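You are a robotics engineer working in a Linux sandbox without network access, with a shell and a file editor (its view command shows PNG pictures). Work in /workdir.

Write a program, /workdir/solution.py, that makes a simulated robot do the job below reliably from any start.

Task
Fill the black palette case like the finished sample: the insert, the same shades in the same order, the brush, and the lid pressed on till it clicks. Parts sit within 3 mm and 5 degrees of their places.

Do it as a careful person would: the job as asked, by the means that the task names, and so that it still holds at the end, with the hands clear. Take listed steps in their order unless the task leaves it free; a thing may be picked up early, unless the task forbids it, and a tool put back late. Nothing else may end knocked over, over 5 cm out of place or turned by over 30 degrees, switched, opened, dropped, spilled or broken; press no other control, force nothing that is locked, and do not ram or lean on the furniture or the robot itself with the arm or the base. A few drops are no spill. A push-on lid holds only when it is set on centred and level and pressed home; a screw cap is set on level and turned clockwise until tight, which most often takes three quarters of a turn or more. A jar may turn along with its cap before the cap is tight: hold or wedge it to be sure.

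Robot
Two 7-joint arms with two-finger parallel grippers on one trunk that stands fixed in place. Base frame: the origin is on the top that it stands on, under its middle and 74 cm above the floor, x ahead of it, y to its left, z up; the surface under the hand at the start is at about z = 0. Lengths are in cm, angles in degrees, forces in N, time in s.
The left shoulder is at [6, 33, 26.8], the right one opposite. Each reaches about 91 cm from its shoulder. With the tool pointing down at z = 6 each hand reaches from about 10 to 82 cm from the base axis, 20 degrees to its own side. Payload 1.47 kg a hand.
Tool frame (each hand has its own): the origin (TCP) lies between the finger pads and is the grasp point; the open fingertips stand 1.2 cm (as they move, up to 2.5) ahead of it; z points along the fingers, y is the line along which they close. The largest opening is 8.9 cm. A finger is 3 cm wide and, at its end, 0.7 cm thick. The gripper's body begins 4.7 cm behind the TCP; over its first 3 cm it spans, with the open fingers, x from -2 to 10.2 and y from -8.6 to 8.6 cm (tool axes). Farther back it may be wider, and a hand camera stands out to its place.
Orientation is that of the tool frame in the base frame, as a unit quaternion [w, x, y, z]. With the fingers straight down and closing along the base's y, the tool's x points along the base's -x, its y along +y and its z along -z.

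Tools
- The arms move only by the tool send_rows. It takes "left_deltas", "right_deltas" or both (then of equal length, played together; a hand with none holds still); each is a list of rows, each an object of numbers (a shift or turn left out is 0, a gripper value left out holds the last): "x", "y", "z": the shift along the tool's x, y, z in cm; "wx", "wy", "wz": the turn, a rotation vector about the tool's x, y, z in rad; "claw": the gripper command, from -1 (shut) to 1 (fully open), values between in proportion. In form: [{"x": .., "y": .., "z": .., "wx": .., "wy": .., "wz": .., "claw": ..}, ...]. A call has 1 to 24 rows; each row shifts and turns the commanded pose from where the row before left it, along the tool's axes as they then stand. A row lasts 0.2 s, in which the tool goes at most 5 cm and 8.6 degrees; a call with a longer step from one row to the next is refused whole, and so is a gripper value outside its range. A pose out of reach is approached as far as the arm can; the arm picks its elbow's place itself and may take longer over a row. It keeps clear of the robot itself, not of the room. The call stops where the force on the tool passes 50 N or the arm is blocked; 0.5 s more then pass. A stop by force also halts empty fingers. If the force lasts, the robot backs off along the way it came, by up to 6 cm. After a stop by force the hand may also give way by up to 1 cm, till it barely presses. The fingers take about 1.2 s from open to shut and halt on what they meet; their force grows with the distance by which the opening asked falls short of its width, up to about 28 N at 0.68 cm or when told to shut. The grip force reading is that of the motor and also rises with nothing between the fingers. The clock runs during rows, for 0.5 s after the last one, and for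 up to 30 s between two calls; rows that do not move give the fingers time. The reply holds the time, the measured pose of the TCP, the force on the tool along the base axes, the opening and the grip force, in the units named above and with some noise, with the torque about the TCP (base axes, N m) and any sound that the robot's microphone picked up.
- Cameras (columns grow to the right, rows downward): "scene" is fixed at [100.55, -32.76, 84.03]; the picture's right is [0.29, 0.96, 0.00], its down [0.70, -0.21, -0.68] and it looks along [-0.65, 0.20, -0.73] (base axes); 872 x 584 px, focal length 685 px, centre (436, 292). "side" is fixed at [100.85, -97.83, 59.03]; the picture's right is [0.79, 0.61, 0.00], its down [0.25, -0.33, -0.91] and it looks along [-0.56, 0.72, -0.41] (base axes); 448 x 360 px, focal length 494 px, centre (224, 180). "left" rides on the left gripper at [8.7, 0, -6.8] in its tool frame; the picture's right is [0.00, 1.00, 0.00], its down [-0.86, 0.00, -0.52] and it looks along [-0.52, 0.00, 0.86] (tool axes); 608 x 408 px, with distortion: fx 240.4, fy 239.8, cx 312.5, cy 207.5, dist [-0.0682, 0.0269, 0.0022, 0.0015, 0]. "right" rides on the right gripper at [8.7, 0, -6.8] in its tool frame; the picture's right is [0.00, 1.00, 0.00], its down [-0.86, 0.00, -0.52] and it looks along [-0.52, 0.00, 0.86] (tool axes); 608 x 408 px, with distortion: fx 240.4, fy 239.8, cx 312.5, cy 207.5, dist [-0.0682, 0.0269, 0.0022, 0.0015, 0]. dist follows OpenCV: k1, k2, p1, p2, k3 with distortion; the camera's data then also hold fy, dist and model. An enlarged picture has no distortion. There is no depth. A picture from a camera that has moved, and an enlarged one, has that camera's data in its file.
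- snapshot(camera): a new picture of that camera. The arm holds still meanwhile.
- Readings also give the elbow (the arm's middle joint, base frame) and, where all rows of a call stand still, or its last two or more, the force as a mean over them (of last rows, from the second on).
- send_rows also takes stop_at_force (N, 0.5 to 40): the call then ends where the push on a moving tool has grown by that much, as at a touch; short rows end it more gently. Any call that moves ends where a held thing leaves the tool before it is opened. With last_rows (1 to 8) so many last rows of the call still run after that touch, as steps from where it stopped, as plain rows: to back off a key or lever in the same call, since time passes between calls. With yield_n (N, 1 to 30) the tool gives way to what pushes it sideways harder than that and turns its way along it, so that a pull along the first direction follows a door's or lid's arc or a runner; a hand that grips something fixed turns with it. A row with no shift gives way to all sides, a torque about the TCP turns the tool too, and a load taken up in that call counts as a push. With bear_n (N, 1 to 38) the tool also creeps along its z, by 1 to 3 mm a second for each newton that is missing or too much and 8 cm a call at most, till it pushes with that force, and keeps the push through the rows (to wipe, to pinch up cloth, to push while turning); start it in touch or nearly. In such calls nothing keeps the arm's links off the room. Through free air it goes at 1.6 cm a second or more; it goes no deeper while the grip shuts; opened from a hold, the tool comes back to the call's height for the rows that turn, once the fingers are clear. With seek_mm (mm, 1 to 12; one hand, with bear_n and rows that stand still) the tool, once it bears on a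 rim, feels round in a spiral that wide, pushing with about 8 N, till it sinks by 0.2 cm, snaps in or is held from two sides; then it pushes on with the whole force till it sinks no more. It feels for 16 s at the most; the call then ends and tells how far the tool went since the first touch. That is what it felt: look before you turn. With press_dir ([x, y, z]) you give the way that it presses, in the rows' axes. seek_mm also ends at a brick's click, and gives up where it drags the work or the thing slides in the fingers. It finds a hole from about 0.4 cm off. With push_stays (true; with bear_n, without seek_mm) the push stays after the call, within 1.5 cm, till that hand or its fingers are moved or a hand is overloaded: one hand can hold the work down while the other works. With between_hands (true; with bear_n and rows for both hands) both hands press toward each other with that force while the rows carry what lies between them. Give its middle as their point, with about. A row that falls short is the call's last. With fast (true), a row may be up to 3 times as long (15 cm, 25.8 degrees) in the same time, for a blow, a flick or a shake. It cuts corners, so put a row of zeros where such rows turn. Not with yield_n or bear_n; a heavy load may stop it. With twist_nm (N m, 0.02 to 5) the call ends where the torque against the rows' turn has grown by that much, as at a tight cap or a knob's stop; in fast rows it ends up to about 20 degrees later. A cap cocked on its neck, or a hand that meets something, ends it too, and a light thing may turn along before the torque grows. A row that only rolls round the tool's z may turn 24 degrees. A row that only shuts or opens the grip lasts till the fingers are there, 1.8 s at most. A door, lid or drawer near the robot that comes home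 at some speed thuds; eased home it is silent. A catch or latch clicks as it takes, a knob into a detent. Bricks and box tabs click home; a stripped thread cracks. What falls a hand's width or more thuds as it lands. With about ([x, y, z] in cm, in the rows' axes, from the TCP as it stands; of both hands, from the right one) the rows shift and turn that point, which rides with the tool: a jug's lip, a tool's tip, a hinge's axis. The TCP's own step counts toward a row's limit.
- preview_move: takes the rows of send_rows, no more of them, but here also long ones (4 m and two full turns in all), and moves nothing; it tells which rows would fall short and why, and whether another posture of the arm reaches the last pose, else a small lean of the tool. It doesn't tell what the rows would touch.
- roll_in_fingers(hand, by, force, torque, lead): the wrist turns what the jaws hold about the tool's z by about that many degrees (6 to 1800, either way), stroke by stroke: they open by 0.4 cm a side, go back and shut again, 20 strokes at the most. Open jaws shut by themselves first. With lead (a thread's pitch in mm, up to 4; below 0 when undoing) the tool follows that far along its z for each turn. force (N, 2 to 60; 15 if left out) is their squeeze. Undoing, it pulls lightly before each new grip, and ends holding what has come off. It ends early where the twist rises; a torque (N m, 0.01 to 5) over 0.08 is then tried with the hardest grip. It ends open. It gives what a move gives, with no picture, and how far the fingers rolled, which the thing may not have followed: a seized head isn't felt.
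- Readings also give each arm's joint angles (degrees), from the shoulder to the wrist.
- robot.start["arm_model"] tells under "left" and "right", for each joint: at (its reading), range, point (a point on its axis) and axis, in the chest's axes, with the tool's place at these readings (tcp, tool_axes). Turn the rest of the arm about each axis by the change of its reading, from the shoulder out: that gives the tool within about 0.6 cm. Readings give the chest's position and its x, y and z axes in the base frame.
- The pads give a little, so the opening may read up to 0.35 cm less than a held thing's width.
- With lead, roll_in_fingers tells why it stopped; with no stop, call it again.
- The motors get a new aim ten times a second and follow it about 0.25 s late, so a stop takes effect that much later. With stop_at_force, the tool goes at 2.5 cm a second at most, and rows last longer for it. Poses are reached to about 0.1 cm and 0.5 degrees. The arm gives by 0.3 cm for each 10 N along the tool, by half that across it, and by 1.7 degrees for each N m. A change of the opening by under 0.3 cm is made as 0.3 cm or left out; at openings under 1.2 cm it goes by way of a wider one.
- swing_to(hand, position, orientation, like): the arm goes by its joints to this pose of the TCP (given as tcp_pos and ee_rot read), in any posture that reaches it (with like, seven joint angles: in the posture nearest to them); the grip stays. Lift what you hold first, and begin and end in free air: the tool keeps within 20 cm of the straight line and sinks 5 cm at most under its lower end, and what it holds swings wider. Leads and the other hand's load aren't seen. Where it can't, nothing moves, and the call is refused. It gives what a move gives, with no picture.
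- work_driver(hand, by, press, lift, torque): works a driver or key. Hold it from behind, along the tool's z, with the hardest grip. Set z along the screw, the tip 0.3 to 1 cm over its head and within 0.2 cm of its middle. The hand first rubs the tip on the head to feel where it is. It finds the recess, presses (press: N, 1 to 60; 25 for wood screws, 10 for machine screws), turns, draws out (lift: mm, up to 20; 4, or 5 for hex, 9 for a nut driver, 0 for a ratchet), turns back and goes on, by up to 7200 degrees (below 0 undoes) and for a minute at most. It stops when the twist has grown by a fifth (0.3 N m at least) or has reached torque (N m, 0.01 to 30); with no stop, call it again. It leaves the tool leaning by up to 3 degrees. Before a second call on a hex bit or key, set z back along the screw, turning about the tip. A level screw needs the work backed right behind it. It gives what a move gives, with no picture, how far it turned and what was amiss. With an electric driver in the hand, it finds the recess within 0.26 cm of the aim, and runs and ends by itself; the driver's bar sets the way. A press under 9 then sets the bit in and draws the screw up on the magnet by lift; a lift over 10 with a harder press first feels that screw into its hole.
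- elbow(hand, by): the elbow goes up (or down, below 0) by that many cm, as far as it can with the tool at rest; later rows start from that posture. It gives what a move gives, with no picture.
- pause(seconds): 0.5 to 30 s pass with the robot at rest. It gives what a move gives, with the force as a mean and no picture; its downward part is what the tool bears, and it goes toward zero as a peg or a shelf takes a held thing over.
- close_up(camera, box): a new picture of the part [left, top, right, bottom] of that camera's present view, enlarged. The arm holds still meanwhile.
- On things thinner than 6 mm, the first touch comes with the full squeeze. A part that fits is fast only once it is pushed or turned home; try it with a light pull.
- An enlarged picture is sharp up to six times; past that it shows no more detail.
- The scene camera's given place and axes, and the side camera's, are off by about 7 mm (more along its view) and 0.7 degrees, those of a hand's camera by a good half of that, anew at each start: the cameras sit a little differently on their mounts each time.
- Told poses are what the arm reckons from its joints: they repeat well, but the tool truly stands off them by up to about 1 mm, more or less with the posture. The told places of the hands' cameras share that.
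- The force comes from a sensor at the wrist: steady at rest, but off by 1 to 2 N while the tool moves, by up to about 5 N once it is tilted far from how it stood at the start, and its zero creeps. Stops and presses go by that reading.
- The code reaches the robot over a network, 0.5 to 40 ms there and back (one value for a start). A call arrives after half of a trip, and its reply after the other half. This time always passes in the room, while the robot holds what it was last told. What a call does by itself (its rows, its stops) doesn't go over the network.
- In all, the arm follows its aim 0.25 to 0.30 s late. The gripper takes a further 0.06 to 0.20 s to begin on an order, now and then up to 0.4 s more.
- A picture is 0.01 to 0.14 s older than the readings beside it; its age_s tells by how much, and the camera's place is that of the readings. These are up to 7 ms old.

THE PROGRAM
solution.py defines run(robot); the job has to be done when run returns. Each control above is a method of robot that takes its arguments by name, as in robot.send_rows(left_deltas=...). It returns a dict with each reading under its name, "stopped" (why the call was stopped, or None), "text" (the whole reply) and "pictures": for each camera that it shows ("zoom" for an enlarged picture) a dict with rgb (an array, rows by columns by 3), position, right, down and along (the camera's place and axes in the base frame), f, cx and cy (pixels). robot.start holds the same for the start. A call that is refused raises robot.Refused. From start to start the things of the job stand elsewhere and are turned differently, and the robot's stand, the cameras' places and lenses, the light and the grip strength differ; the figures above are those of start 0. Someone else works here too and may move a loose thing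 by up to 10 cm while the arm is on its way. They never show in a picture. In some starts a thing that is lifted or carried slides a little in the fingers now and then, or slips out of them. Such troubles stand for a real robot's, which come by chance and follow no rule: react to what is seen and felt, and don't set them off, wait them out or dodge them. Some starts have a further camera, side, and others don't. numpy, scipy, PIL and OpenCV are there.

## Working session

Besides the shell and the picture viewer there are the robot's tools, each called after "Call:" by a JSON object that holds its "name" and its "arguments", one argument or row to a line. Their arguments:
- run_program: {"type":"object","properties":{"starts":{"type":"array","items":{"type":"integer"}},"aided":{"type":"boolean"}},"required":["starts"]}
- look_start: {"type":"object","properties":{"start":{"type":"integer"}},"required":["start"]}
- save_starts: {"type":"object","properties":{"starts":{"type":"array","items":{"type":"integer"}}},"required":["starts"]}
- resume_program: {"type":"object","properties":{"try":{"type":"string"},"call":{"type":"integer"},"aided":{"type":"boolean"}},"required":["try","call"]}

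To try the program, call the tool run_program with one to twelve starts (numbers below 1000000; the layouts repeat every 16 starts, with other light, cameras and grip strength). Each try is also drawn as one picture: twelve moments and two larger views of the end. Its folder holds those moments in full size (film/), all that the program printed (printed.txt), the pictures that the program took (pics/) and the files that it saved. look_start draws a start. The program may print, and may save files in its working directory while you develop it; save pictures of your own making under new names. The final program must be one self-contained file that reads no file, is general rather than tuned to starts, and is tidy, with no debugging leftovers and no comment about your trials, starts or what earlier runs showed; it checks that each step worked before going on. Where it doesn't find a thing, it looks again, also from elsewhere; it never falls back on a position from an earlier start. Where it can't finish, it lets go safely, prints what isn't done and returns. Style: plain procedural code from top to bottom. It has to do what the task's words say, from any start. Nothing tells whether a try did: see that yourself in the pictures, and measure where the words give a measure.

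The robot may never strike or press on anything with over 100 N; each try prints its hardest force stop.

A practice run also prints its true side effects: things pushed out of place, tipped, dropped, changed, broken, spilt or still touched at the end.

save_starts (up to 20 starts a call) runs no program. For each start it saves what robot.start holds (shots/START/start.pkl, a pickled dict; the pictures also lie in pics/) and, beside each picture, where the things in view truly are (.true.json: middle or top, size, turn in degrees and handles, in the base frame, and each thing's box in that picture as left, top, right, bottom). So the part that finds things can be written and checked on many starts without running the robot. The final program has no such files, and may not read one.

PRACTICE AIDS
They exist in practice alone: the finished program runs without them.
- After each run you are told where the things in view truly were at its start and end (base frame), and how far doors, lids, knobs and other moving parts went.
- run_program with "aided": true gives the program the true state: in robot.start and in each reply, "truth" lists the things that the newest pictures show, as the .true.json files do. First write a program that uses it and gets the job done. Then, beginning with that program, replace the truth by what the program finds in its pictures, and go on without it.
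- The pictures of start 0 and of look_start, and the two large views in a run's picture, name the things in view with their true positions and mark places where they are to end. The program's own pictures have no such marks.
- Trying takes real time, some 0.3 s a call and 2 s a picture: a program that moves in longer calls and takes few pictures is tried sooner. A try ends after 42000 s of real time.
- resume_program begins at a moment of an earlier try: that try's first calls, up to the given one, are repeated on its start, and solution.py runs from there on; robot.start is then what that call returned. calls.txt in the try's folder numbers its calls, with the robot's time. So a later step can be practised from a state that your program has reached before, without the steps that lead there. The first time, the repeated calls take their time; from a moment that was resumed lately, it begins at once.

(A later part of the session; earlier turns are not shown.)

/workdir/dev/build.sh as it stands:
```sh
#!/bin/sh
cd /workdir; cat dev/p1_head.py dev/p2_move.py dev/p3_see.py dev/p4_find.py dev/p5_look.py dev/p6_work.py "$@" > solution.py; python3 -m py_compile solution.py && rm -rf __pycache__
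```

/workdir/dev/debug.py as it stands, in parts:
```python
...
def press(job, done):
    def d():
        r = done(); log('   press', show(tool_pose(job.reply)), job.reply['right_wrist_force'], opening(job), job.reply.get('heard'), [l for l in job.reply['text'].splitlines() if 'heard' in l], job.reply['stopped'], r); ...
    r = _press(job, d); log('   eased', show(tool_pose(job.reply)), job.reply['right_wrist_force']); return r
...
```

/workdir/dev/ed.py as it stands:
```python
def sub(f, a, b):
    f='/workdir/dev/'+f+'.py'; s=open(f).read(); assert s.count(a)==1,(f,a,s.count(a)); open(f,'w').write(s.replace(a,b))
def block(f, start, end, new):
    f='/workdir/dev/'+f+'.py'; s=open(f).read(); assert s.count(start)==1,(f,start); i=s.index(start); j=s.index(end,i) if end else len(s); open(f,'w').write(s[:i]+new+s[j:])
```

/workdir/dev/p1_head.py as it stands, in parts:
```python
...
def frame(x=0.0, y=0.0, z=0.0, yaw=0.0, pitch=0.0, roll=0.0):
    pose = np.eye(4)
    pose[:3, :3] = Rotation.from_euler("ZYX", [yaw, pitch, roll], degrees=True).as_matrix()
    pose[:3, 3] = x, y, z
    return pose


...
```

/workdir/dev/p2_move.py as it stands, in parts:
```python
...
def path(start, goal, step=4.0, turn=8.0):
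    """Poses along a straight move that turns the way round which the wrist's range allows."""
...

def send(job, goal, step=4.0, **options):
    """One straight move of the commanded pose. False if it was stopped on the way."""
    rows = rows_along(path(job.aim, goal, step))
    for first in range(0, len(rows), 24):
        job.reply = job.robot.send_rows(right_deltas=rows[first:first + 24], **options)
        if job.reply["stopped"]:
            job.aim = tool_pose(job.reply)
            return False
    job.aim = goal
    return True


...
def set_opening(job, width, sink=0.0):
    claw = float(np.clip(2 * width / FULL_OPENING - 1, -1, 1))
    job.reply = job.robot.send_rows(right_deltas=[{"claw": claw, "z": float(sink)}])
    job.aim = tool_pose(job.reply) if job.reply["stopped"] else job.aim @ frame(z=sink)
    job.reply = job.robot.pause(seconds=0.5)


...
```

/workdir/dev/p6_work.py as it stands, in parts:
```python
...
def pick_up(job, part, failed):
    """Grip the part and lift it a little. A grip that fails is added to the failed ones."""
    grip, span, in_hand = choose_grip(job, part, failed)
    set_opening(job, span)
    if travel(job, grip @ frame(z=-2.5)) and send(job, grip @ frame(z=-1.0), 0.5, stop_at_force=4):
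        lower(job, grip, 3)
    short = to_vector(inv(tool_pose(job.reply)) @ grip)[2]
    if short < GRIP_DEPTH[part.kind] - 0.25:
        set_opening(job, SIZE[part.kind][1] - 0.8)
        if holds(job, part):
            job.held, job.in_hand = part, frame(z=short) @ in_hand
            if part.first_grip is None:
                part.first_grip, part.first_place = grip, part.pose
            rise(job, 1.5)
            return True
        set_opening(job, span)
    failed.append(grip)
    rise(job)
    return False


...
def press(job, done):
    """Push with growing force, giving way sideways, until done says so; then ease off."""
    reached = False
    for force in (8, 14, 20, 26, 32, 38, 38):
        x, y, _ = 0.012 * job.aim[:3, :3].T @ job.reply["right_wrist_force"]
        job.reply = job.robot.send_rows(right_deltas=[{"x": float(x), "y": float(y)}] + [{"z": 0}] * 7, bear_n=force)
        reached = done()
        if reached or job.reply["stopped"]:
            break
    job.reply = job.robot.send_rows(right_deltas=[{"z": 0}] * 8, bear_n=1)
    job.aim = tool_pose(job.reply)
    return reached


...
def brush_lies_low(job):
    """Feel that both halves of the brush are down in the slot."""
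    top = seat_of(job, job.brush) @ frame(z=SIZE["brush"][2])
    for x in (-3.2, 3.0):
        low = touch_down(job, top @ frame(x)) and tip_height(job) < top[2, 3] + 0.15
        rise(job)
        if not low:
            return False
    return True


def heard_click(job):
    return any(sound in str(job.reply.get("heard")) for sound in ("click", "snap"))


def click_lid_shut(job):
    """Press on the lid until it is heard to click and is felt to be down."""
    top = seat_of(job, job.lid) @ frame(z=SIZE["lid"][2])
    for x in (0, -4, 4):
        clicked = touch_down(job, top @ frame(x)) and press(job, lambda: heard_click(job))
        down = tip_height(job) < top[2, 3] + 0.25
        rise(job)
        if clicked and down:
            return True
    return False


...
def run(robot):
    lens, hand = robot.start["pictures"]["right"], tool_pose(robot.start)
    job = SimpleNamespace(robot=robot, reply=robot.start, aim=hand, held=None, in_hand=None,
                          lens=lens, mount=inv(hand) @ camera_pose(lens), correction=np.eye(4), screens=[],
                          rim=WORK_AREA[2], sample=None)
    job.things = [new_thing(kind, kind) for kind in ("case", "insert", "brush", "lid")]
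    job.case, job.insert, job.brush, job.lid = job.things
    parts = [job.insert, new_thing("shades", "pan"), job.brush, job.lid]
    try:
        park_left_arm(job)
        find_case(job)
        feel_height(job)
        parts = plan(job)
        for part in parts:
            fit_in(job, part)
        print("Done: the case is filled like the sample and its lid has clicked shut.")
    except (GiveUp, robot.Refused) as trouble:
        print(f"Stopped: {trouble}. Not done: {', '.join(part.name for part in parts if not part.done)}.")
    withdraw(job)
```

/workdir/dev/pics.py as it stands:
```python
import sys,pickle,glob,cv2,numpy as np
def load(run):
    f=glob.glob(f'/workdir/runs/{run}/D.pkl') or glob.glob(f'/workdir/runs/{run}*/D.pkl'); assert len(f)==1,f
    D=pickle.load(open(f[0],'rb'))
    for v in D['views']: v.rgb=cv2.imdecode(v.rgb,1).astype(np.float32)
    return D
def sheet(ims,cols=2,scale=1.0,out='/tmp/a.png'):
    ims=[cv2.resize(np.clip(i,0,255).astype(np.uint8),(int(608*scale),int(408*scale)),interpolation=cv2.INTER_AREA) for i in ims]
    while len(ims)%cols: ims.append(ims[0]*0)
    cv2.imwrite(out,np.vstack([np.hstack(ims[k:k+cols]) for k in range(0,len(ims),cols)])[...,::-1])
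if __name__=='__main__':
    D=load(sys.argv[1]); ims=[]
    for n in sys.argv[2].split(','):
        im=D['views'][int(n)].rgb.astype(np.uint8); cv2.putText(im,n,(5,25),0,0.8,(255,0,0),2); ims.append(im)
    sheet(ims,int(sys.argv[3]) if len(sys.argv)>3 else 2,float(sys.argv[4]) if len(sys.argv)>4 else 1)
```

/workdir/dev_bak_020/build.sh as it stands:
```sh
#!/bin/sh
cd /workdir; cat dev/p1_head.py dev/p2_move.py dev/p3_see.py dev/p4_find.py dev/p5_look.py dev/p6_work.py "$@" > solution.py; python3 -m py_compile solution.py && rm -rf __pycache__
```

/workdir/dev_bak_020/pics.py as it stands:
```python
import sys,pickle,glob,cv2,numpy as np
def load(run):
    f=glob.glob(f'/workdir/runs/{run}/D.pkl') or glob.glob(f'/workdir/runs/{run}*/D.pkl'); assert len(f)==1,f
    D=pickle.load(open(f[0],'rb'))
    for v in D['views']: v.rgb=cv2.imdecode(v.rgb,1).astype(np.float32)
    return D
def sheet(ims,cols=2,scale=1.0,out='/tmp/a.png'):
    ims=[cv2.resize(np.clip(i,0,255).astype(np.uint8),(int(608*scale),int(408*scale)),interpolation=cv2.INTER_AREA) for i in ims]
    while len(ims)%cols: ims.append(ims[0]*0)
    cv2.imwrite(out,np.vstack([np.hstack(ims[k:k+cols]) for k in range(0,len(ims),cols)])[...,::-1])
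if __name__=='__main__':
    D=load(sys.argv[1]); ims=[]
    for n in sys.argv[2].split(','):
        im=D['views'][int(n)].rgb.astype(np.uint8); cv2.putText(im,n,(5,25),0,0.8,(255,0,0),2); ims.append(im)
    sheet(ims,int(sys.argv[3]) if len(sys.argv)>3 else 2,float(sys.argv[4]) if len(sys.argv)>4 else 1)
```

```bash
cd /workdir; cp -r dev dev_bak_021; grep -h -A1 -E 'snap|eased' runs/021_start*/log.txt | cut -c1-150; python3 - <<'EOF'
exec(open('/workdir/dev/ed.py').read())
sub('p2_move','''def send(job, goal, step=4.0, **options):''','''def play(job, rows, **options):
    """Send rows to the right arm, and listen for the lid's click."""
    job.reply = job.robot.send_rows(right_deltas=rows, **options)
    job.clicked |= any(sound in str(job.reply.get("heard")) for sound in ("click", "snap"))


def send(job, goal, step=4.0, **options):''')
sub('p2_move','job.reply = job.robot.send_rows(right_deltas=rows[first:first + 24], **options)','play(job, rows[first:first + 24], **options)')
sub('p2_move','job.reply = job.robot.send_rows(right_deltas=[{"claw": claw, "z": float(sink)}])','play(job, [{"claw": claw, "z": float(sink)}])')
sub('p6_work','job.reply = job.robot.send_rows(right_deltas=[{"x": float(x), "y": float(y)}] + [{"z": 0}] * 7, bear_n=force)','play(job, [{"x": float(x), "y": float(y)}] + [{"z": 0}] * 7, bear_n=force)')
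sub('p6_work','job.reply = job.robot.send_rows(right_deltas=[{"z": 0}] * 8, bear_n=1)','play(job, [{"z": 0}] * 8, bear_n=1)')
block('p6_work','def heard_click','def click_lid_shut','')
sub('p6_work','press(job, lambda: heard_click(job))','press(job, lambda: job.clicked)')
sub('p6_work','job.held, job.in_hand = part, frame(z=short) @ in_hand','job.held, job.in_hand, job.clicked = part, frame(z=short) @ in_hand, False')
sub('p6_work','held=None, in_hand=None,','held=None, in_hand=None, clicked=False,')
sub('p6_work','top[2, 3] + 0.15','top[2, 3] + 0.2')
EOF
dev/build.sh dev/debug.py
```

```text
   eased (37.97 -15.72 4.86 y-45.0 t0.2) [-0.3, 0.2, 0.5]
  t210 send (37.97 -15.72 7.86 y-45.0 t0.2)  err [-0.01 -0.04  0.05] [-0.15 -0.06 -0.  ] F [0.0, 0.0, -0.1] w 0.0 
--
   press (37.77 -15.96 5.48 y-45.1 t0.3) [-5.0, -3.1, 13.8] 0.0 snap ['heard: snap'] None True
   eased (37.77 -15.96 5.51 y-45.1 t0.2) [0.3, -0.4, 2.9]
  t675 send (37.77 -15.96 8.51 y-45.1 t0.2)  err [ 0.04 -0.04 -0.05] [ 0.  0. -0.] F [0.0, 0.0, 0.3] w 0.0 
--
   eased (41.47 -19.31 4.82 y-45.1 t0.1) [0.1, 0.0, 0.6]
  t226 send (41.47 -19.31 7.82 y-45.1 t0.1)  err [ 0.04 -0.04 -0.09] [-0.15 -0.06  0.  ] F [-0.2, 0.0, -0.1] w 0.0 
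--
   press (41.45 -19.47 5.41 y-44.9 t0.3) [-7.6, -4.2, 25.1] 0.0 snap ['heard: snap'] None True
   eased (41.21 -19.54 5.48 y-44.9 t0.1) [-1.0, -1.1, 2.7]
  t713 send (41.21 -19.54 8.48 y-44.9 t0.1)  err [-0.02  0.01 -0.08] [-0.11  0.04  0.15] F [-0.1, -0.5, -0.5] w 0.0 
```

Call:
{"name": "run_program", "arguments": {
  "starts": [2,3,4,5,6,7]
}}

```text
start 2: the program ran to its end; ended at 912 s after 764 calls; force stops 0; side effects: none; picture: runs/022_start2/film.png
truly, at the start (base frame, cm): palette insert middle [25.0, 0.9, 1.5], turned 135.0 degrees; pink eyeshadow middle [52.6, -37.2, 2.3], turned 135.0 degrees; cream eyeshadow middle [44.4, -29.1, 2.3], turned 135.0 degrees; purple eyeshadow middle [62.4, -27.3, 2.3], turned 135.0 degrees; orange eyeshadow middle [54.3, -19.2, 2.3], turned 135.0 degrees; brown eyeshadow middle [53.5, -28.3, 2.3], turned 135.0 degrees; eye brush middle [30.6, 6.6, 2.1], turned 135.0 degrees; palette lid middle [15.7, -6.5, 1.4], turned -42.0 degrees; palette case middle [37.7, -16.0, 1.5], turned 135.0 degrees; palette kit board middle [38.4, -15.3, 1.1], turned 135.0 degrees; green eyeshadow middle [49.4, -24.2, 2.3], turned 135.0 degrees; finished sample middle [30.1, -23.6, 3.9], turned 135.0 degrees
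truly, at the end (base frame, cm): palette insert middle [37.7, -16.0, 1.8], turned 135.0 degrees; pink eyeshadow middle [41.5, -20.9, 2.2], turned 134.0 degrees; cream eyeshadow middle [43.4, -30.6, 1.7], turned 140.0 degrees; purple eyeshadow middle [62.5, -27.3, 2.3], turned 135.0 degrees; orange eyeshadow middle [54.3, -19.2, 2.3], turned 135.0 degrees; brown eyeshadow middle [53.5, -28.3, 2.3], turned 135.0 degrees; eye brush middle [30.6, 6.6, 2.1], turned 135.0 degrees; palette lid middle [15.7, -6.5, 1.4], turned -42.0 degrees; green eyeshadow middle [49.4, -24.2, 2.3], turned 135.0 degrees; blue eyeshadow middle [48.5, -33.2, 2.3], turned 135.0 degrees; palette kit board middle [38.4, -15.3, 1.1], turned 135.0 degrees; palette case middle [37.7, -16.1, 1.5], turned 135.0 degrees; finished sample middle [30.1, -23.6, 3.9], turned 135.0 degrees
Stopped: the shade 2 is nowhere to be seen. Not done: shade 2, shade 3, shade 4, shade 5, brush, lid.

start 3: the program ran to its end; ended at 763 s after 676 calls; force stops 0; side effects: none; picture: runs/022_start3/film.png
truly, at the start (base frame, cm): palette insert middle [25.0, 0.9, 1.5], turned 135.0 degrees; pink eyeshadow middle [52.6, -37.2, 2.3], turned 135.0 degrees; cream eyeshadow middle [44.4, -29.1, 2.3], turned 135.0 degrees; purple eyeshadow middle [62.4, -27.3, 2.3], turned 135.0 degrees; orange eyeshadow middle [54.3, -19.2, 2.3], turned 135.0 degrees; brown eyeshadow middle [53.5, -28.3, 2.3], turned 135.0 degrees; eye brush middle [30.6, 6.6, 2.1], turned 135.0 degrees; palette lid middle [15.6, -9.6, 1.4], turned 65.0 degrees; palette case middle [37.7, -16.0, 1.5], turned 135.0 degrees; palette kit board middle [38.4, -15.3, 1.1], turned 135.0 degrees; green eyeshadow middle [49.4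, -24.2, 2.3], turned 135.0 degrees; finished sample middle [30.1, -23.6, 3.9], turned 135.0 degrees
truly, at the end (base frame, cm): palette insert middle [24.9, 0.6, 1.5], turned 137.0 degrees; pink eyeshadow middle [52.6, -37.2, 2.3], turned 135.0 degrees; cream eyeshadow middle [44.4, -29.1, 2.3], turned 135.0 degrees; purple eyeshadow middle [62.4, -27.3, 2.3], turned 135.0 degrees; orange eyeshadow middle [54.3, -19.2, 2.3], turned 135.0 degrees; brown eyeshadow middle [53.5, -28.3, 2.3], turned 135.0 degrees; eye brush middle [30.6, 6.6, 2.1], turned 135.0 degrees; palette lid middle [15.6, -9.6, 1.4], turned 65.0 degrees; palette case middle [37.7, -16.0, 1.5], turned 135.0 degrees; palette kit board middle [38.4, -15.3, 1.1], turned 135.0 degrees; finished sample middle [30.1, -23.6, 3.9], turned 135.0 degrees; green eyeshadow middle [49.4, -24.2, 2.3], turned 135.0 degrees
Stopped: the insert will not go into its place. Not done: insert, shade 1, shade 2, shade 3, shade 4, shade 5, brush, lid.

start 4: the program ran to its end; ended at 873 s after 729 calls; force stops 0; side effects: none; picture: runs/022_start4/film.png
truly, at the start (base frame, cm): palette insert middle [19.0, 5.9, 1.5], turned -66.0 degrees; pink eyeshadow middle [52.6, -37.2, 2.3], turned 135.0 degrees; cream eyeshadow middle [44.4, -29.1, 2.3], turned 135.0 degrees; purple eyeshadow middle [62.4, -27.3, 2.3], turned 135.0 degrees; orange eyeshadow middle [54.3, -19.2, 2.3], turned 135.0 degrees; brown eyeshadow middle [53.5, -28.3, 2.3], turned 135.0 degrees; eye brush middle [30.6, 6.6, 2.1], turned 135.0 degrees; palette lid middle [15.5, -11.2, 1.4], turned 89.0 degrees; finished sample middle [30.1, -23.6, 3.9], turned 135.0 degrees; blue eyeshadow middle [48.5, -33.2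, 2.3], turned 135.0 degrees; green eyeshadow middle [49.4, -24.2, 2.3], turned 135.0 degrees; palette case middle [37.7, -16.0, 1.5], turned 135.0 degrees; palette kit board middle [38.4, -15.3, 1.1], turned 135.0 degrees
truly, at the end (base frame, cm): palette insert middle [19.1, 5.8, 1.5], turned -66.0 degrees; pink eyeshadow middle [52.6, -37.2, 2.3], turned 135.0 degrees; cream eyeshadow middle [44.4, -29.1, 2.3], turned 135.0 degrees; purple eyeshadow middle [62.4, -27.3, 2.3], turned 135.0 degrees; orange eyeshadow middle [54.3, -19.2, 2.3], turned 135.0 degrees; brown eyeshadow middle [53.5, -28.3, 2.3], turned 135.0 degrees; eye brush middle [30.6, 6.6, 2.1], turned 135.0 degrees; palette lid middle [15.5, -11.2, 1.4], turned 89.0 degrees; finished sample middle [30.1, -23.6, 3.9], turned 135.0 degrees; palette case middle [37.7, -16.0, 1.5], turned 135.0 degrees; palette kit board middle [38.4, -15.3, 1.1], turned 135.0 degrees; green eyeshadow middle [49.4, -24.2, 2.3], turned 135.0 degrees; blue eyeshadow middle [48.5, -33.2, 2.3], turned 135.0 degrees
Stopped: the insert will not go into its place. Not done: insert, shade 1, shade 2, shade 3, shade 4, shade 5, brush, lid.

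start 5: the program ran to its end; ended at 673 s after 504 calls; force stops 0; side effects: none; picture: runs/022_start5/film.png
truly, at the start (base frame, cm): palette insert middle [20.9, 4.3, 1.5], turned -75.0 degrees; pink eyeshadow middle [52.6, -37.2, 2.3], turned 135.0 degrees; cream eyeshadow middle [44.4, -29.1, 2.3], turned 135.0 degrees; purple eyeshadow middle [62.4, -27.3, 2.3], turned 135.0 degrees; orange eyeshadow middle [54.3, -19.2, 2.3], turned 135.0 degrees; brown eyeshadow middle [53.5, -28.3, 2.3], turned 135.0 degrees; eye brush middle [30.6, 6.6, 2.1], turned 135.0 degrees; palette lid middle [10.4, -8.6, 1.4], turned -127.0 degrees; blue eyeshadow middle [48.5, -33.2, 2.3], turned 135.0 degrees; green eyeshadow middle [49.4, -24.2, 2.3], turned 135.0 degrees; finished sample middle [30.1, -23.6, 3.9], turned 135.0 degrees; palette case middle [37.7, -16.0, 1.5], turned 135.0 degrees; palette kit board middle [38.4, -15.3, 1.1], turned 135.0 degrees
truly, at the end (base frame, cm): palette insert middle [35.1, -13.6, 2.6], turned 154.0 degrees; pink eyeshadow middle [52.6, -37.2, 2.3], turned 135.0 degrees; cream eyeshadow middle [44.4, -29.1, 2.3], turned 135.0 degrees; purple eyeshadow middle [62.4, -27.3, 2.3], turned 135.0 degrees; orange eyeshadow middle [54.3, -19.2, 2.3], turned 135.0 degrees; brown eyeshadow middle [53.5, -28.3, 2.3], turned 135.0 degrees; eye brush middle [30.6, 6.6, 2.1], turned 135.0 degrees; palette lid middle [10.4, -8.6, 1.4], turned -127.0 degrees; green eyeshadow middle [49.4, -24.2, 2.3], turned 135.0 degrees; palette case middle [37.7, -16.0, 1.5], turned 135.0 degrees; finished sample middle [30.1, -23.6, 3.9], turned 135.0 degrees; palette kit board middle [38.4, -15.3, 1.1], turned 135.0 degrees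; blue eyeshadow middle [48.5, -33.2, 2.3], turned 135.0 degrees
Stopped: the case is nowhere to be seen. Not done: insert, shade 1, shade 2, shade 3, shade 4, shade 5, brush, lid.

start 6: the program ran to its end; ended at 724 s after 612 calls; force stops 0; side effects: none; picture: runs/022_start6/film.png
truly, at the start (base frame, cm): palette insert middle [23.5, 1.3, 1.5], turned 131.0 degrees; pink eyeshadow middle [52.6, -37.2, 2.3], turned 135.0 degrees; cream eyeshadow middle [44.4, -29.1, 2.3], turned 135.0 degrees; purple eyeshadow middle [62.4, -27.3, 2.3], turned 135.0 degrees; orange eyeshadow middle [54.3, -19.2, 2.3], turned 135.0 degrees; brown eyeshadow middle [53.5, -28.3, 2.3], turned 135.0 degrees; eye brush middle [30.6, 6.6, 2.1], turned 135.0 degrees; palette lid middle [9.6, -10.1, 1.4], turned 57.0 degrees; blue eyeshadow middle [48.5, -33.2, 2.3], turned 135.0 degrees; green eyeshadow middle [49.4, -24.2, 2.3], turned 135.0 degrees; palette kit board middle [38.4, -15.3, 1.1], turned 135.0 degrees; palette case middle [37.7, -16.0, 1.5], turned 135.0 degrees; finished sample middle [30.1, -23.6, 3.9], turned 135.0 degrees
truly, at the end (base frame, cm): palette insert middle [33.6, -3.7, 1.7], turned -137.0 degrees; pink eyeshadow middle [52.6, -37.2, 2.3], turned 135.0 degrees; cream eyeshadow middle [44.4, -29.1, 2.3], turned 135.0 degrees; purple eyeshadow middle [62.5, -27.3, 2.3], turned 135.0 degrees; orange eyeshadow middle [54.3, -19.2, 2.3], turned 135.0 degrees; brown eyeshadow middle [53.5, -28.2, 2.3], turned 135.0 degrees; eye brush middle [30.6, 6.6, 2.1], turned 135.0 degrees; palette lid middle [9.6, -10.1, 1.4], turned 57.0 degrees; palette case middle [37.8, -16.0, 1.5], turned 135.0 degrees; palette kit board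 middle [38.4, -15.3, 1.1], turned 135.0 degrees; finished sample middle [30.2, -23.6, 3.9], turned 135.0 degrees; green eyeshadow middle [49.4, -24.1, 2.3], turned 135.0 degrees; blue eyeshadow middle [48.5, -33.2, 2.3], turned 135.0 degrees
Stopped: the insert will not go into its place. Not done: insert, shade 1, shade 2, shade 3, shade 4, shade 5, brush, lid.

start 7: the program ran to its end; ended at 878 s after 721 calls; force stops 0; side effects: none; picture: runs/022_start7/film.png
truly, at the start (base frame, cm): palette insert middle [24.0, 5.5, 1.5], turned -41.0 degrees; pink eyeshadow middle [52.6, -37.2, 2.3], turned 135.0 degrees; cream eyeshadow middle [44.4, -29.1, 2.3], turned 135.0 degrees; purple eyeshadow middle [62.4, -27.3, 2.3], turned 135.0 degrees; orange eyeshadow middle [54.3, -19.2, 2.3], turned 135.0 degrees; brown eyeshadow middle [53.5, -28.3, 2.3], turned 135.0 degrees; eye brush middle [30.6, 6.6, 2.1], turned 135.0 degrees; palette lid middle [18.2, -5.8, 1.4], turned 135.0 degrees; finished sample middle [30.1, -23.6, 3.9], turned 135.0 degrees; blue eyeshadow middle [48.5, -33.2, 2.3], turned 135.0 degrees; green eyeshadow middle [49.4, -24.2, 2.3], turned 135.0 degrees; palette case middle [37.7, -16.0, 1.5], turned 135.0 degrees; palette kit board middle [38.4, -15.3, 1.1], turned 135.0 degrees
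truly, at the end (base frame, cm): palette insert middle [23.8, 5.2, 1.5], turned -41.0 degrees; pink eyeshadow middle [52.6, -37.2, 2.3], turned 135.0 degrees; cream eyeshadow middle [44.4, -29.1, 2.3], turned 135.0 degrees; purple eyeshadow middle [62.4, -27.3, 2.3], turned 135.0 degrees; orange eyeshadow middle [54.3, -19.2, 2.3], turned 135.0 degrees; brown eyeshadow middle [53.5, -28.3, 2.3], turned 135.0 degrees; eye brush middle [30.6, 6.6, 2.1], turned 135.0 degrees; palette lid middle [18.2, -5.8, 1.4], turned 135.0 degrees; finished sample middle [30.1, -23.6, 3.9], turned 135.0 degrees; palette case middle [37.7, -16.0, 1.5], turned 135.0 degrees; palette kit board middle [38.4, -15.3, 1.1], turned 135.0 degrees; green eyeshadow middle [49.4, -24.2, 2.3], turned 135.0 degrees; blue eyeshadow middle [48.5, -33.2, 2.3], turned 135.0 degrees
Stopped: the insert will not go into its place. Not done: insert, shade 1, shade 2, shade 3, shade 4, shade 5, brush, lid.
```

```bash
cd /workdir; for s in 3 4 7; do echo == $s; grep -A45 '^> fit_in insert' runs/022_start$s/log.txt | grep -E 'fit#|^<|left the' | cut -c1-150 | head -14;  done; for s in 5 6; do echo == $s; sed -n '/^> fit_in insert/,$p' runs/022_start$s/log.txt | grep -E 'fit#.*case|^< (loc|set|put|pick|check|meas)|left the' | cut -c1-140 | head -40; done
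```

```text
== 3
    fit#11 case [19] from (37.81 -15.99 1.96 y135.0 t0.3) -> (37.84 -16.02 1.99 y134.9 t0.3) q0.99
    fit#12 case [19, 20] from (37.84 -16.02 1.99 y134.9 t0.3) -> (37.80 -15.98 1.98 y135.0 t0.4) q0.92
< locate case  (37.80 -15.98 1.98 y135.0 t0.4) t134
    fit#13 insert [21] from (25.16 0.82 1.96 y136.0 t0.0) -> (25.09 0.92 1.95 y135.0 t0.3) q1.00
    fit#14 insert [21, 22] from (25.09 0.92 1.95 y135.0 t0.3) -> (25.07 0.90 2.00 y135.0 t0.4) q1.00
< locate insert  (25.07 0.90 2.00 y135.0 t0.4) t147
< pick_up insert  True (0.00 0.00 1.50 y0.0 t0.0) t160
    fit#15 insert [23] from (46.06 -12.21 4.62 y135.0 t0.3) -> (46.03 -12.21 4.65 y134.8 t0.7) q1.00
< measure_load insert True (-0.06 0.04 1.55 y0.2 t0.4) t164
    fit#16 case [24] from (37.80 -15.98 1.98 y135.0 t0.4) -> (37.81 -15.98 1.98 y135.1 t0.4) q0.00
< check_base insert False (37.80 -15.98 1.98 y135.0 t0.4) t165
< set_in insert False  t165
== 4
    fit#11 case [19] from (37.74 -16.07 1.98 y135.0 t0.2) -> (37.76 -16.06 1.99 y134.9 t0.2) q0.99
    fit#12 case [19, 20] from (37.76 -16.06 1.99 y134.9 t0.2) -> (37.71 -16.10 1.92 y135.2 t0.5) q0.81
< locate case  (37.71 -16.10 1.92 y135.2 t0.5) t137
    fit#13 insert [21] from (19.08 5.97 1.98 y114.0 t0.0) -> (19.13 5.80 2.02 y114.0 t0.3) q1.00
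    fit#14 insert [21, 22] from (19.13 5.80 2.02 y-66.0 t0.3) -> (19.10 5.81 2.05 y-65.9 t0.1) q1.00
< locate insert  (19.10 5.81 2.05 y-65.9 t0.1) t149
< pick_up insert  True (-0.00 0.00 1.49 y180.0 t0.0) t164
    fit#15 insert [23] from (41.46 -7.88 4.78 y135.6 t0.6) -> (41.60 -7.95 4.71 y135.8 t0.8) q0.98
< measure_load insert True (0.15 -0.05 1.55 y179.9 t0.3) t170
    fit#16 case [24] from (37.71 -16.10 1.92 y135.2 t0.5) -> (37.68 -16.13 1.92 y134.2 t0.5) q0.00
< check_base insert False (37.71 -16.10 1.92 y135.2 t0.5) t171
< set_in insert False  t171
== 7
    fit#11 case [19] from (37.62 -16.14 2.01 y135.0 t0.1) -> (37.60 -16.11 2.02 y134.8 t0.1) q1.00
    fit#12 case [19, 20] from (37.60 -16.11 2.02 y134.8 t0.1) -> (37.59 -16.12 1.96 y134.9 t0.4) q0.99
< locate case  (37.59 -16.12 1.96 y134.9 t0.4) t138
    fit#13 insert [21] from (23.86 5.35 2.01 y138.0 t0.0) -> (23.92 5.31 2.02 y138.9 t0.2) q1.00
    fit#14 insert [21, 22] from (23.92 5.31 2.02 y-41.1 t0.2) -> (23.92 5.30 2.04 y-41.0 t0.2) q1.00
< locate insert  (23.92 5.30 2.04 y-41.0 t0.2) t150
< pick_up insert  True (0.00 0.00 1.49 y180.0 t0.0) t164
    fit#15 insert [23] from (41.44 -7.86 4.73 y135.3 t0.1) -> (41.33 -8.00 4.65 y135.3 t0.0) q1.00
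< measure_load insert True (-0.03 0.13 1.52 y180.0 t0.2) t171
    fit#16 case [24] from (37.59 -16.12 1.96 y134.9 t0.4) -> (37.58 -16.12 1.96 y134.7 t0.4) q0.00
< check_base insert False (37.59 -16.12 1.96 y134.9 t0.4) t172
< set_in insert False  t172
== 5
    fit#11 case [19] from (37.81 -15.92 2.01 y135.0 t0.1) -> (37.83 -15.94 2.02 y134.9 t0.1) q1.00
    fit#12 case [19, 20] from (37.83 -15.94 2.02 y134.9 t0.1) -> (37.83 -15.94 2.03 y135.0 t0.1) q1.00
< locate case  (37.83 -15.94 2.03 y135.0 t0.1) t138
< locate insert  (21.04 4.31 2.07 y-75.2 t0.2) t150
< pick_up insert  True (-0.00 0.00 1.51 y180.0 t0.0) t163
< measure_load insert True (0.04 -0.08 1.51 y179.9 t0.4) t170
    fit#16 case [24] from (37.83 -15.94 2.03 y135.0 t0.1) -> (37.81 -15.95 2.03 y134.7 t0.1) q0.00
< check_base insert False (37.83 -15.94 2.03 y135.0 t0.1) t171
< set_in insert False  t171
< put_back  True  t195
    fit#17 case [25] from (37.83 -15.94 2.03 y135.0 t0.1) -> (37.81 -15.93 2.02 y135.0 t0.1) q1.00
    fit#18 case [25, 26] from (37.81 -15.93 2.02 y135.0 t0.1) -> (37.82 -15.93 2.04 y135.0 t0.1) q0.99
< locate case  (37.82 -15.93 2.04 y135.0 t0.1) t207
< locate insert  (21.26 4.34 2.06 y-75.2 t0.1) t219
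< pick_up insert  True (-0.00 0.00 1.52 y180.0 t0.0) t233
< measure_load insert True (-0.01 -0.09 1.55 y180.0 t0.2) t239
    fit#22 case [30] from (37.82 -15.93 2.04 y135.0 t0.1) -> (37.83 -15.91 2.04 y134.8 t0.1) q0.00
< check_base insert False (37.82 -15.93 2.04 y135.0 t0.1) t240
< set_in insert False  t240
< put_back  True  t264
    fit#23 case [31] from (37.82 -15.93 2.04 y135.0 t0.1) -> (37.83 -15.93 2.03 y135.0 t0.1) q1.00
    fit#24 case [31, 32] from (37.83 -15.93 2.03 y135.0 t0.1) -> (37.82 -15.94 2.00 y135.1 t0.2) q0.98
< locate case  (37.82 -15.94 2.00 y135.1 t0.2) t276
< locate insert  (21.33 4.39 2.09 y-75.2 t0.2) t288
< pick_up insert  True (0.00 0.00 1.56 y180.0 t0.0) t302
< measure_load insert True (-0.00 -0.06 1.60 y-180.0 t0.7) t309
    fit#28 case [36] from (37.82 -15.94 2.00 y135.1 t0.2) -> (37.81 -15.95 2.00 y134.6 t0.2) q0.00
< check_base insert False (37.82 -15.94 2.00 y135.1 t0.2) t310
< set_in insert False  t310
< put_back  True  t334
    fit#29 case [37] from (37.82 -15.94 2.00 y135.1 t0.2) -> (37.79 -15.97 2.01 y135.2 t0.2) q0.16
    fit#30 case [38] from (37.82 -15.94 2.00 y135.1 t0.2) -> (37.71 -16.10 2.04 y134.6 t0.2) q0.22
    fit#31 case [40] from (37.87 -16.11 2.01 y136.0 t0.0) -> (37.83 -15.93 2.03 y135.0 t0.0) q0.45
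    fit#32 case [40] from (37.88 -16.09 2.01 y134.0 t0.0) -> (37.83 -15.93 2.03 y135.0 t0.0) q0.45
    fit#33 case [40] from (39.68 -15.19 2.01 y116.0 t0.0) -> (39.12 -15.42 2.16 y120.8 t0.0) q0.12
    fit#34 case [41] from (37.87 -16.11 2.01 y136.0 t0.0) -> (37.86 -15.98 2.04 y135.1 t0.1) q0.40
    fit#35 case [41] from (37.82 -16.09 2.01 y134.0 t0.0) -> (37.86 -15.98 2.04 y135.1 t0.1) q0.40
    fit#36 case [41] from (39.62 -15.19 2.01 y116.0 t0.0) -> (38.64 -16.07 1.54 y132.4 t0.0) q0.19
    fit#37 case [43] from (37.78 -15.93 2.01 y134.0 t0.0) -> (37.83 -15.95 2.02 y135.0 t0.0) q0.45
    fit#38 case [43] from (37.87 -16.08 2.01 y134.0 t0.0) -> (37.83 -15.95 2.02 y135.0 t0.0) q0.45
== 6
    fit#11 case [19] from (37.67 -15.96 1.97 y134.9 t0.1) -> (37.70 -15.95 1.96 y134.8 t0.1) q0.99
    fit#12 case [19, 20] from (37.70 -15.95 1.96 y134.8 t0.1) -> (37.70 -15.96 1.94 y134.9 t0.2) q0.98
< locate case  (37.70 -15.96 1.94 y134.9 t0.2) t135
< locate insert  (26.19 -0.13 1.94 y131.2 t0.1) t150
< pick_up insert  True (0.00 0.00 1.48 y0.0 t0.0) t165
< measure_load insert True (0.03 0.09 1.44 y-0.1 t0.5) t169
    fit#18 case [24] from (37.70 -15.96 1.94 y134.9 t0.2) -> (37.67 -15.99 1.94 y135.3 t0.2) q0.00
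< check_base insert False (37.70 -15.96 1.94 y134.9 t0.2) t170
< set_in insert False  t170
< put_back  True  t194
    fit#19 case [25] from (37.70 -15.96 1.94 y134.9 t0.2) -> (37.70 -15.98 1.96 y134.8 t0.2) q1.00
    fit#20 case [25, 26] from (37.70 -15.98 1.96 y134.8 t0.2) -> (37.70 -15.96 1.98 y134.9 t0.2) q0.99
< locate case  (37.70 -15.96 1.98 y134.9 t0.2) t207
< locate insert  (26.26 -0.09 1.98 y130.9 t0.5) t220
< pick_up insert  True (0.00 0.00 1.48 y0.0 t0.0) t234
  t236 send (45.84 -12.09 6.15 y134.9 t0.0)  err [-6.37  1.79 -0.03] [-0.04 -0.11 -1.41] F [0.2, 0.2, 0.0] w 4.3 stopped in row 5 (right han
< set_in insert False  t236
< put_back  False  t238
< locate insert  (37.76 -15.72 1.72 y-45.5 t1.2) off seat (0.13 -0.22 -0.67 y179.6 t1.2) t245
< pick_up insert  False (0.00 0.00 1.48 y0.0 t0.0) t261
< put_back  False  t261
< locate insert  (29.06 -1.36 2.23 y131.8 t1.8) t298
< pick_up insert  True (-0.00 0.00 1.56 y-0.0 t0.0) t312
< measure_load insert True (-0.05 0.08 1.53 y0.3 t1.7) t315
    fit#38 case [37] from (37.70 -15.96 1.98 y134.9 t0.2) -> (37.76 -15.90 1.98 y135.5 t0.2) q0.00
< check_base insert False (37.70 -15.96 1.98 y134.9 t0.2) t316
< set_in insert False  t316
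< put_back  True  t338
    fit#39 case [38] from (37.70 -15.96 1.98 y134.9 t0.2) -> (37.80 -15.98 1.97 y134.8 t0.2) q1.00
    fit#40 case [38, 39] from (37.80 -15.98 1.97 y134.8 t0.2) -> (37.81 -15.97 1.99 y134.9 t0.3) q0.99
< locate case  (37.81 -15.97 1.99 y134.9 t0.3) t351
< locate insert  (26.20 -0.10 1.93 y130.7 t0.1) t363
< pick_up insert  True (0.00 -0.00 1.47 y-0.0 t0.0) t378
< measure_load insert True (-0.03 0.10 1.55 y-0.1 t0.5) t382
    fit#44 case [43] from (37.81 -15.97 1.99 y134.9 t0.3) -> (37.84 -15.93 1.99 y135.5 t0.3) q0.00
< check_base insert False (37.81 -15.97 1.99 y134.9 t0.3) t383
< set_in insert False  t383
< put_back  True  t405
    fit#45 case [44] from (37.81 -15.97 1.99 y134.9 t0.3) -> (37.81 -15.96 1.99 y134.9 t0.2) q1.00
    fit#46 case [44, 45] from (37.81 -15.96 1.99 y134.9 t0.2) -> (37.80 -15.98 1.96 y134.9 t0.3) q0.99
```

```bash
cd /workdir; sed -n '/^> fit_in shade 2/,$p' runs/022_start2/log.txt | cut -c1-170 | head -70
```

```text
> fit_in shade 2
> locate insert
  open 8.10 -> 8.16 0.1 F [-0.6, -0.1, -0.8] (39.24 -21.97 9.40 y-44.6 t0.2)
  t437 send (39.24 -21.98 10.50 y-45.0 t0.0)  err [-0.06 -0.02 -0.01] [-0.3  -0.12  0.3 ] F [-0.5, 0.0, -0.5] w 8.16 
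  t438 send (38.48 -13.97 10.50 y-44.9 t0.0)  err [ 0.08  0.02 -0.03] [-0.15 -0.06  0.38] F [-0.7, -0.2, -0.6] w 8.16 
  t439 send (38.48 -13.97 9.45 y-44.9 t0.0)  err [ 0.01 -0.04 -0.06] [-0.15 -0.06  0.27] F [-0.4, -0.1, -0.5] w 8.16 
    fit#42 insert [49] from (37.62 -15.95 2.41 y135.1 t0.3) -> (37.65 -15.95 2.48 y135.1 t0.3) q1.00
  t441 send (35.39 -17.08 9.52 y-44.9 t0.0)  err [ 0.01  0.04 -0.06] [-0.41 -0.08  0.27] F [-0.6, -0.5, -0.8] w 8.16 
    fit#43 insert [49, 50] from (37.65 -15.95 2.48 y135.1 t0.3) -> (37.64 -15.95 2.46 y135.1 t0.3) q1.00
< locate insert  (37.64 -15.95 2.46 y135.1 t0.3) off seat (0.01 0.02 0.06 y0.0 t0.3) t442
> locate shade 2
  open 5.60 -> 5.63 0.0 F [-0.4, -0.4, -0.8] (35.37 -17.11 9.43 y-44.6 t0.3)
  t446 send (35.39 -17.08 10.50 y-44.9 t0.0)  err [-0.01 -0.01 -0.01] [-0.3  -0.12  0.38] F [-0.5, -0.2, -0.6] w 5.63 
  t448 send (45.42 -27.31 10.50 y-45.0 t0.0)  err [ 0.06  0.08 -0.03] [-0.19 -0.17  0.41] F [-0.9, -0.2, -0.3] w 5.63 
  t449 send (45.42 -27.31 9.52 y-45.0 t0.0)  err [ 0.03 -0.   -0.02] [-0.19 -0.17  0.3 ] F [-0.7, -0.1, -0.4] w 5.63 
    fit#44 pan [51] from (44.56 -29.28 2.48 y0.0 t0.0) -> (44.79 -29.25 3.29 y0.0 t0.0) q1.00
    shade [254. 254. 227.] [254. 254. 240.] 0.05 True
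  t451 send (42.54 -30.38 10.33 y-45.0 t0.0)  err [-0.01  0.02 -0.08] [-0.41 -0.08  0.2 ] F [-0.6, -0.1, -0.7] w 5.63 
    fit#45 pan [51, 52] from (44.79 -29.25 3.29 y0.0 t0.0) -> (44.51 -29.14 2.80 y0.1 t3.8) q0.67
< locate shade 2  (44.51 -29.14 2.80 y0.1 t3.8) t452
> pick_up shade 2 
  open 4.00 -> 3.96 0.1 F [-0.6, 0.0, -0.8] (42.58 -30.37 10.35 y-44.6 t0.2)
  t456 send (44.77 -29.29 7.30 y-45.1 t3.8)  err [-0.04  0.04 -0.06] [-0.16 -0.41  0.36] F [-0.7, -0.3, -0.6] w 3.96 
  t457 send (44.68 -29.24 5.81 y-45.1 t3.8) {'stop_at_force': 4} err [ 0.    0.06 -0.04] [-0.16 -0.41  0.36] F [-0.3, -0.2, -0.5] w 3.96 
  t458 send (44.64 -29.26 5.56 y-45.3 t4.1) {'stop_at_force': 3} err [-0.06  0.08 -0.03] [-0.05 -0.12  0.17] F [-0.6, -0.2, -0.7] w 3.96 
  t460 send (44.58 -29.24 5.31 y-45.3 t4.0) {'stop_at_force': 3} err [-0.01  0.08 -0.03] [-0.02 -0.05  0.04] F [-0.6, 0.0, -0.6] w 3.96 
  t461 send (44.58 -29.25 5.06 y-45.2 t3.9) {'stop_at_force': 3} err [-0.08  0.01  0.01] [ 0.01  0.03 -0.05] F [-0.6, -0.1, -0.6] w 3.96 
  t462 send (44.56 -29.19 4.81 y-45.1 t3.8) {'stop_at_force': 3} err [-0.07  0.09  0.02] [0.05 0.1  0.33] F [-0.5, -0.2, -0.8] w 3.96 
  open 1.80 -> 1.76 0.1 F [0.7, 0.0, 2.0] (44.69 -29.18 4.97 y-44.7 t3.8)
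  open 4.00 -> 3.96 0.2 F [-0.6, -0.2, -0.6] (44.65 -29.19 4.82 y-44.7 t3.8)
  t468 send (44.56 -29.19 7.81 y-45.1 t3.8)  err [-0.07  0.01  0.01] [-0.1   0.04  0.33] F [-0.8, -0.1, -0.9] w 3.96 
< pick_up shade 2  False (-0.05 -0.07 1.94 y-0.0 t0.8) t468
> put_back 
< put_back  False  t468
> locate insert
  open 8.10 -> 8.07 0.0 F [-0.7, 0.1, -0.9] (44.66 -29.24 7.87 y-44.7 t3.7)
  t472 send (44.56 -29.19 10.50 y-45.1 t3.8)  err [-0.07  0.04  0.1 ] [-0.15 -0.06  0.33] F [-0.3, -0.2, -0.8] w 8.07 
  t474 send (38.50 -13.98 10.50 y-44.9 t0.0)  err [ 0.07 -0.04  0.03] [-0.24 -0.27  0.27] F [-0.5, -0.1, -1.0] w 8.07 
  t474 send (38.50 -13.98 9.50 y-44.9 t0.0)  err [-0.04 -0.01  0.02] [-0.3  -0.12  0.27] F [-0.3, -0.2, -0.6] w 8.07 
    fit#46 insert [53] from (37.64 -15.95 2.46 y135.1 t0.3) -> (37.68 -15.95 2.46 y135.0 t0.3) q1.00
  t477 send (35.42 -17.09 9.50 y-44.9 t0.0)  err [-0.07 -0.01  0.02] [-0.41 -0.08  0.16] F [-0.3, -0.1, -0.8] w 8.07 
    fit#47 insert [53, 54] from (37.68 -15.95 2.46 y135.0 t0.3) -> (37.64 -15.93 2.43 y135.1 t0.3) q0.95
< locate insert  (37.64 -15.93 2.43 y135.1 t0.3) off seat (0.02 0.01 0.03 y0.0 t0.3) t478
> locate shade 2
  open 5.60 -> 5.61 0.1 F [-0.2, 0.1, -0.9] (35.47 -17.11 9.51 y-44.7 t0.3)
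  t481 send (35.42 -17.09 10.50 y-44.9 t0.0)  err [-0.05 -0.02 -0.05] [-0.3  -0.12  0.27] F [-0.6, -0.5, -0.8] w 5.61 
  t483 send (45.37 -27.16 10.50 y-45.0 t0.0)  err [-0.01 -0.    0.01] [-0.3  -0.12  0.3 ] F [-0.5, 0.0, -0.6] w 5.61 
  t485 send (45.37 -27.16 9.84 y-45.0 t0.0)  err [-0.03 -0.01  0.05] [-0.3  -0.12  0.3 ] F [-0.2, -0.4, -0.5] w 5.61 
    fit#48 pan [55] from (44.51 -29.14 2.80 y0.1 t3.8) -> (44.65 -28.75 2.61 y0.0 t3.6) q0.10
    cand pan 55 2.5
    cand pan 55 1.3 0.51(43.0 -30.4 0)
    shade [253. 251. 210.] [254. 254. 216.] 0.02 True
    fit#49 pan [55] from (43.05 -30.42 1.28 y0.0 t0.0) -> (43.04 -30.14 1.18 y-0.0 t3.3) q0.23
  t492 send (43.66 -31.11 9.84 y135.0 t0.0)  err [ 0.11 -0.04  0.  ] [ 0.27 -0.24  0.45] F [-0.3, 0.1, -0.5] w 5.61 
    fit#50 pan [56] from (44.51 -29.14 2.80 y0.1 t3.8) -> (44.52 -29.38 1.75 y0.4 t10.4) q0.23
    cand pan 56 2.5 0.48(45.0 -31.6 0)
    cand pan 56 1.3
    shade [248. 219. 177.] [254. 254. 216.] 0.13 True
    fit#51 pan [56] from (45.00 -31.62 2.48 y0.0 t0.0) -> (45.01 -31.85 2.63 y-0.0 t0.2) q0.12
  t499 send (39.58 -24.49 21.63 y-45.0 t14.0)  err [-0.07 -0.02  0.01] [-0.23 -0.34  0.14] F [-0.2, -0.1, -0.8] w 5.61 
    cand pan 57 2.5 0.96(53.4 -28.2 0) 0.96(54.3 -19.2 0) 0.96(49.4 -24.1 0) 0.95(41.4 -21.0 0) 0.94(48.5 -33.1 0) 0.83(62.4 -27.3 0) 0.69(43.5 -19.8 0) 0.63(37.1 -17.2 0
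    cand pan 57 1.3 0.97(53.9 -28.1 0) 0.97(54.8 -18.6 0) 0.96(49.5 -23.9 0) 0.96(48.6 -33.3 0) 0.96(41.4 -20.6 0) 0.84(63.3 -27.2 0) 0.76(43.4 -19.4 0) 0.70(43.4 -30.6 0
    shade [150.  99.  75.] [254. 254. 216.] 0.40 False
    shade [253. 147.  77.] [254. 254. 216.] 0.69 False
    shade [151.  99.  75.] [254. 254. 216.] 0.40 False
    shade [253. 147.  78.] [254. 254. 216.] 0.68 False
    shade [ 94. 181. 111.] [254. 254. 216.] 0.45 False
    shade [ 90. 137. 230.] [254. 254. 216.] 0.75 False
    shade [ 94. 180. 111.] [254. 254. 216.] 0.45 False
    shade [253. 169. 194.] [254. 254. 216.] 0.29 False
```

```bash
cd /workdir; cat > /tmp/m.py <<'EOF'
import sys; sys.path.insert(0,'/workdir/dev')
from pics import *
ims=[]; cache={}
for a in sys.argv[3:]:
    r,ns=a.split(':'); D=cache.setdefault(r,None) or load(r); cache[r]=D
    for n in ns.split(','):
        im=D['views'][int(n)].rgb.astype(np.uint8); cv2.putText(im,r[-7:]+':'+n,(5,25),0,0.8,(255,0,0),2); ims.append(im)
sheet(ims,int(sys.argv[1]),float(sys.argv[2]))
EOF
cp /tmp/m.py dev/multi.py; python3 dev/multi.py 3 1.0 022_start2:51,52,55 022_start3:24 022_start4:24 022_start6:29; sed -n '/^> fit_in insert/,$p' runs/022_start6/log.txt | grep -A32 -m1 'stopped in row' | cut -c1-260
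```

```text
  t183 send (26.19 -0.22 2.96 y130.8 t0.3) {'stop_at_force': 3} err [-0.02  0.    0.5 ] [ 0.26 -0.09  0.57] F [0.1, 0.1, 0.7] w 5.08 stopped in row 1 (right hand): the force on the tool changed by as much as was asked; the commanded pose now lies on the row's 
> let_go 
  open 5.45 -> 5.42 0.0 F [0.0, 0.0, 0.1] (26.20 -0.13 3.35 y131.0 t0.0)
  open 5.80 -> 5.84 0.0 F [0.1, 0.1, 0.2] (26.20 -0.12 3.26 y131.0 t0.0)
  open 6.15 -> 6.12 0.1 F [0.0, 0.0, 0.2] (26.20 -0.12 3.25 y131.0 t0.0)
  open 6.50 -> 6.51 0.0 F [0.1, 0.0, 0.1] (26.20 -0.14 3.13 y131.0 t0.0)
  t194 send (26.18 -0.21 6.18 y131.3 t0.1)  err [ 0.01 -0.04 -0.02] [ 0.15  0.06 -0.36] F [0.2, 0.2, 0.0] w 6.51 
< let_go    t194
< put_back  True  t194
> locate case
  open 8.78 -> 8.86 0.1 F [0.1, 0.2, 0.0] (26.22 -0.19 6.16 y131.0 t0.0)
  t198 send (26.18 -0.21 10.50 y131.3 t0.1)  err [-0.01 -0.01 -0.05] [ 0.15  0.06 -0.36] F [-0.2, 0.0, -0.1] w 8.86 
  t203 send (39.25 -13.73 10.50 y-45.1 t0.0)  err [-0.07 -0.02 -0.05] [-0.17  0.19 -0.44] F [-0.1, 0.1, 0.0] w 8.86 
  t204 send (39.25 -13.73 8.44 y-45.1 t0.0)  err [-0.   -0.02 -0.17] [-0.06  0.15 -0.19] F [-0.2, 0.2, 0.4] w 8.86 
    fit#19 case [25] from (37.70 -15.96 1.94 y134.9 t0.2) -> (37.70 -15.98 1.96 y134.8 t0.2) q1.00
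  t206 send (36.14 -16.86 8.45 y-45.1 t0.0)  err [-0.02 -0.09 -0.1 ] [-0.32  0.13 -0.08] F [0.2, 0.3, 0.2] w 8.86 
    fit#20 case [25, 26] from (37.70 -15.98 1.96 y134.8 t0.2) -> (37.70 -15.96 1.98 y134.9 t0.2) q0.99
< locate case  (37.70 -15.96 1.98 y134.9 t0.2) t207
> locate insert
  open 8.10 -> 8.12 0.0 F [0.4, 0.4, 0.1] (36.13 -16.93 8.34 y-45.3 t0.3)
  t210 send (36.14 -16.86 10.50 y-45.1 t0.0)  err [-0.06 -0.03 -0.12] [-0.21  0.09 -0.19] F [0.3, 0.2, -0.1] w 8.12 
  t216 send (24.54 -2.26 10.50 y131.4 t0.0)  err [ 0.    0.   -0.08] [-0.1   0.05 -0.09] F [0.0, 0.0, 0.0] w 8.12 
  t216 send (24.54 -2.26 8.52 y131.4 t0.0)  err [ 0.04 -0.02 -0.13] [-0.1   0.05 -0.45] F [0.0, 0.1, -0.1] w 8.12 
    fit#21 insert [27] from (26.23 -0.13 2.02 y131.4 t0.6) -> (26.26 -0.09 1.97 y130.8 t0.5) q1.00
  t218 send (27.87 0.69 8.47 y131.4 t0.0)  err [ 0.06 -0.04 -0.1 ] [-0.26 -0.01 -0.45] F [-0.2, 0.1, 0.1] w 8.12 
    fit#22 insert [27, 28] from (26.26 -0.09 1.97 y130.8 t0.5) -> (26.26 -0.09 1.98 y130.9 t0.5) q1.00
< locate insert  (26.26 -0.09 1.98 y130.9 t0.5) t220
> pick_up insert 
  open 6.50 -> 6.51 0.0 F [-0.3, 0.2, -0.1] (27.91 0.67 8.40 y131.0 t0.1)
  t223 send (26.26 -0.09 6.02 y130.9 t0.0)  err [ 0.03  0.02 -0.03] [ 0.    0.   -0.43] F [0.1, 0.1, 0.3] w 6.51 
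  t224 send (26.26 -0.09 4.52 y130.9 t0.0) {'stop_at_force': 4} err [-0.03 -0.04 -0.06] [-0.1   0.05 -0.43] F [0.2, 0.0, 0.2] w 6.51 
  t225 send (26.25 -0.12 4.27 y131.1 t0.1) {'stop_at_force': 3} err [ 0.03  0.02 -0.02] [-0.17  0.08 -0.69] F [0.2, 0.0, 0.0] w 6.51 
  t226 send (26.25 -0.08 4.02 y131.4 t0.1) {'stop_at_force': 3} err [-0.02 -0.03 -0.1 ] [ 0.14 -0.19 -0.33] F [0.2, 0.0, -0.4] w 6.51 
```

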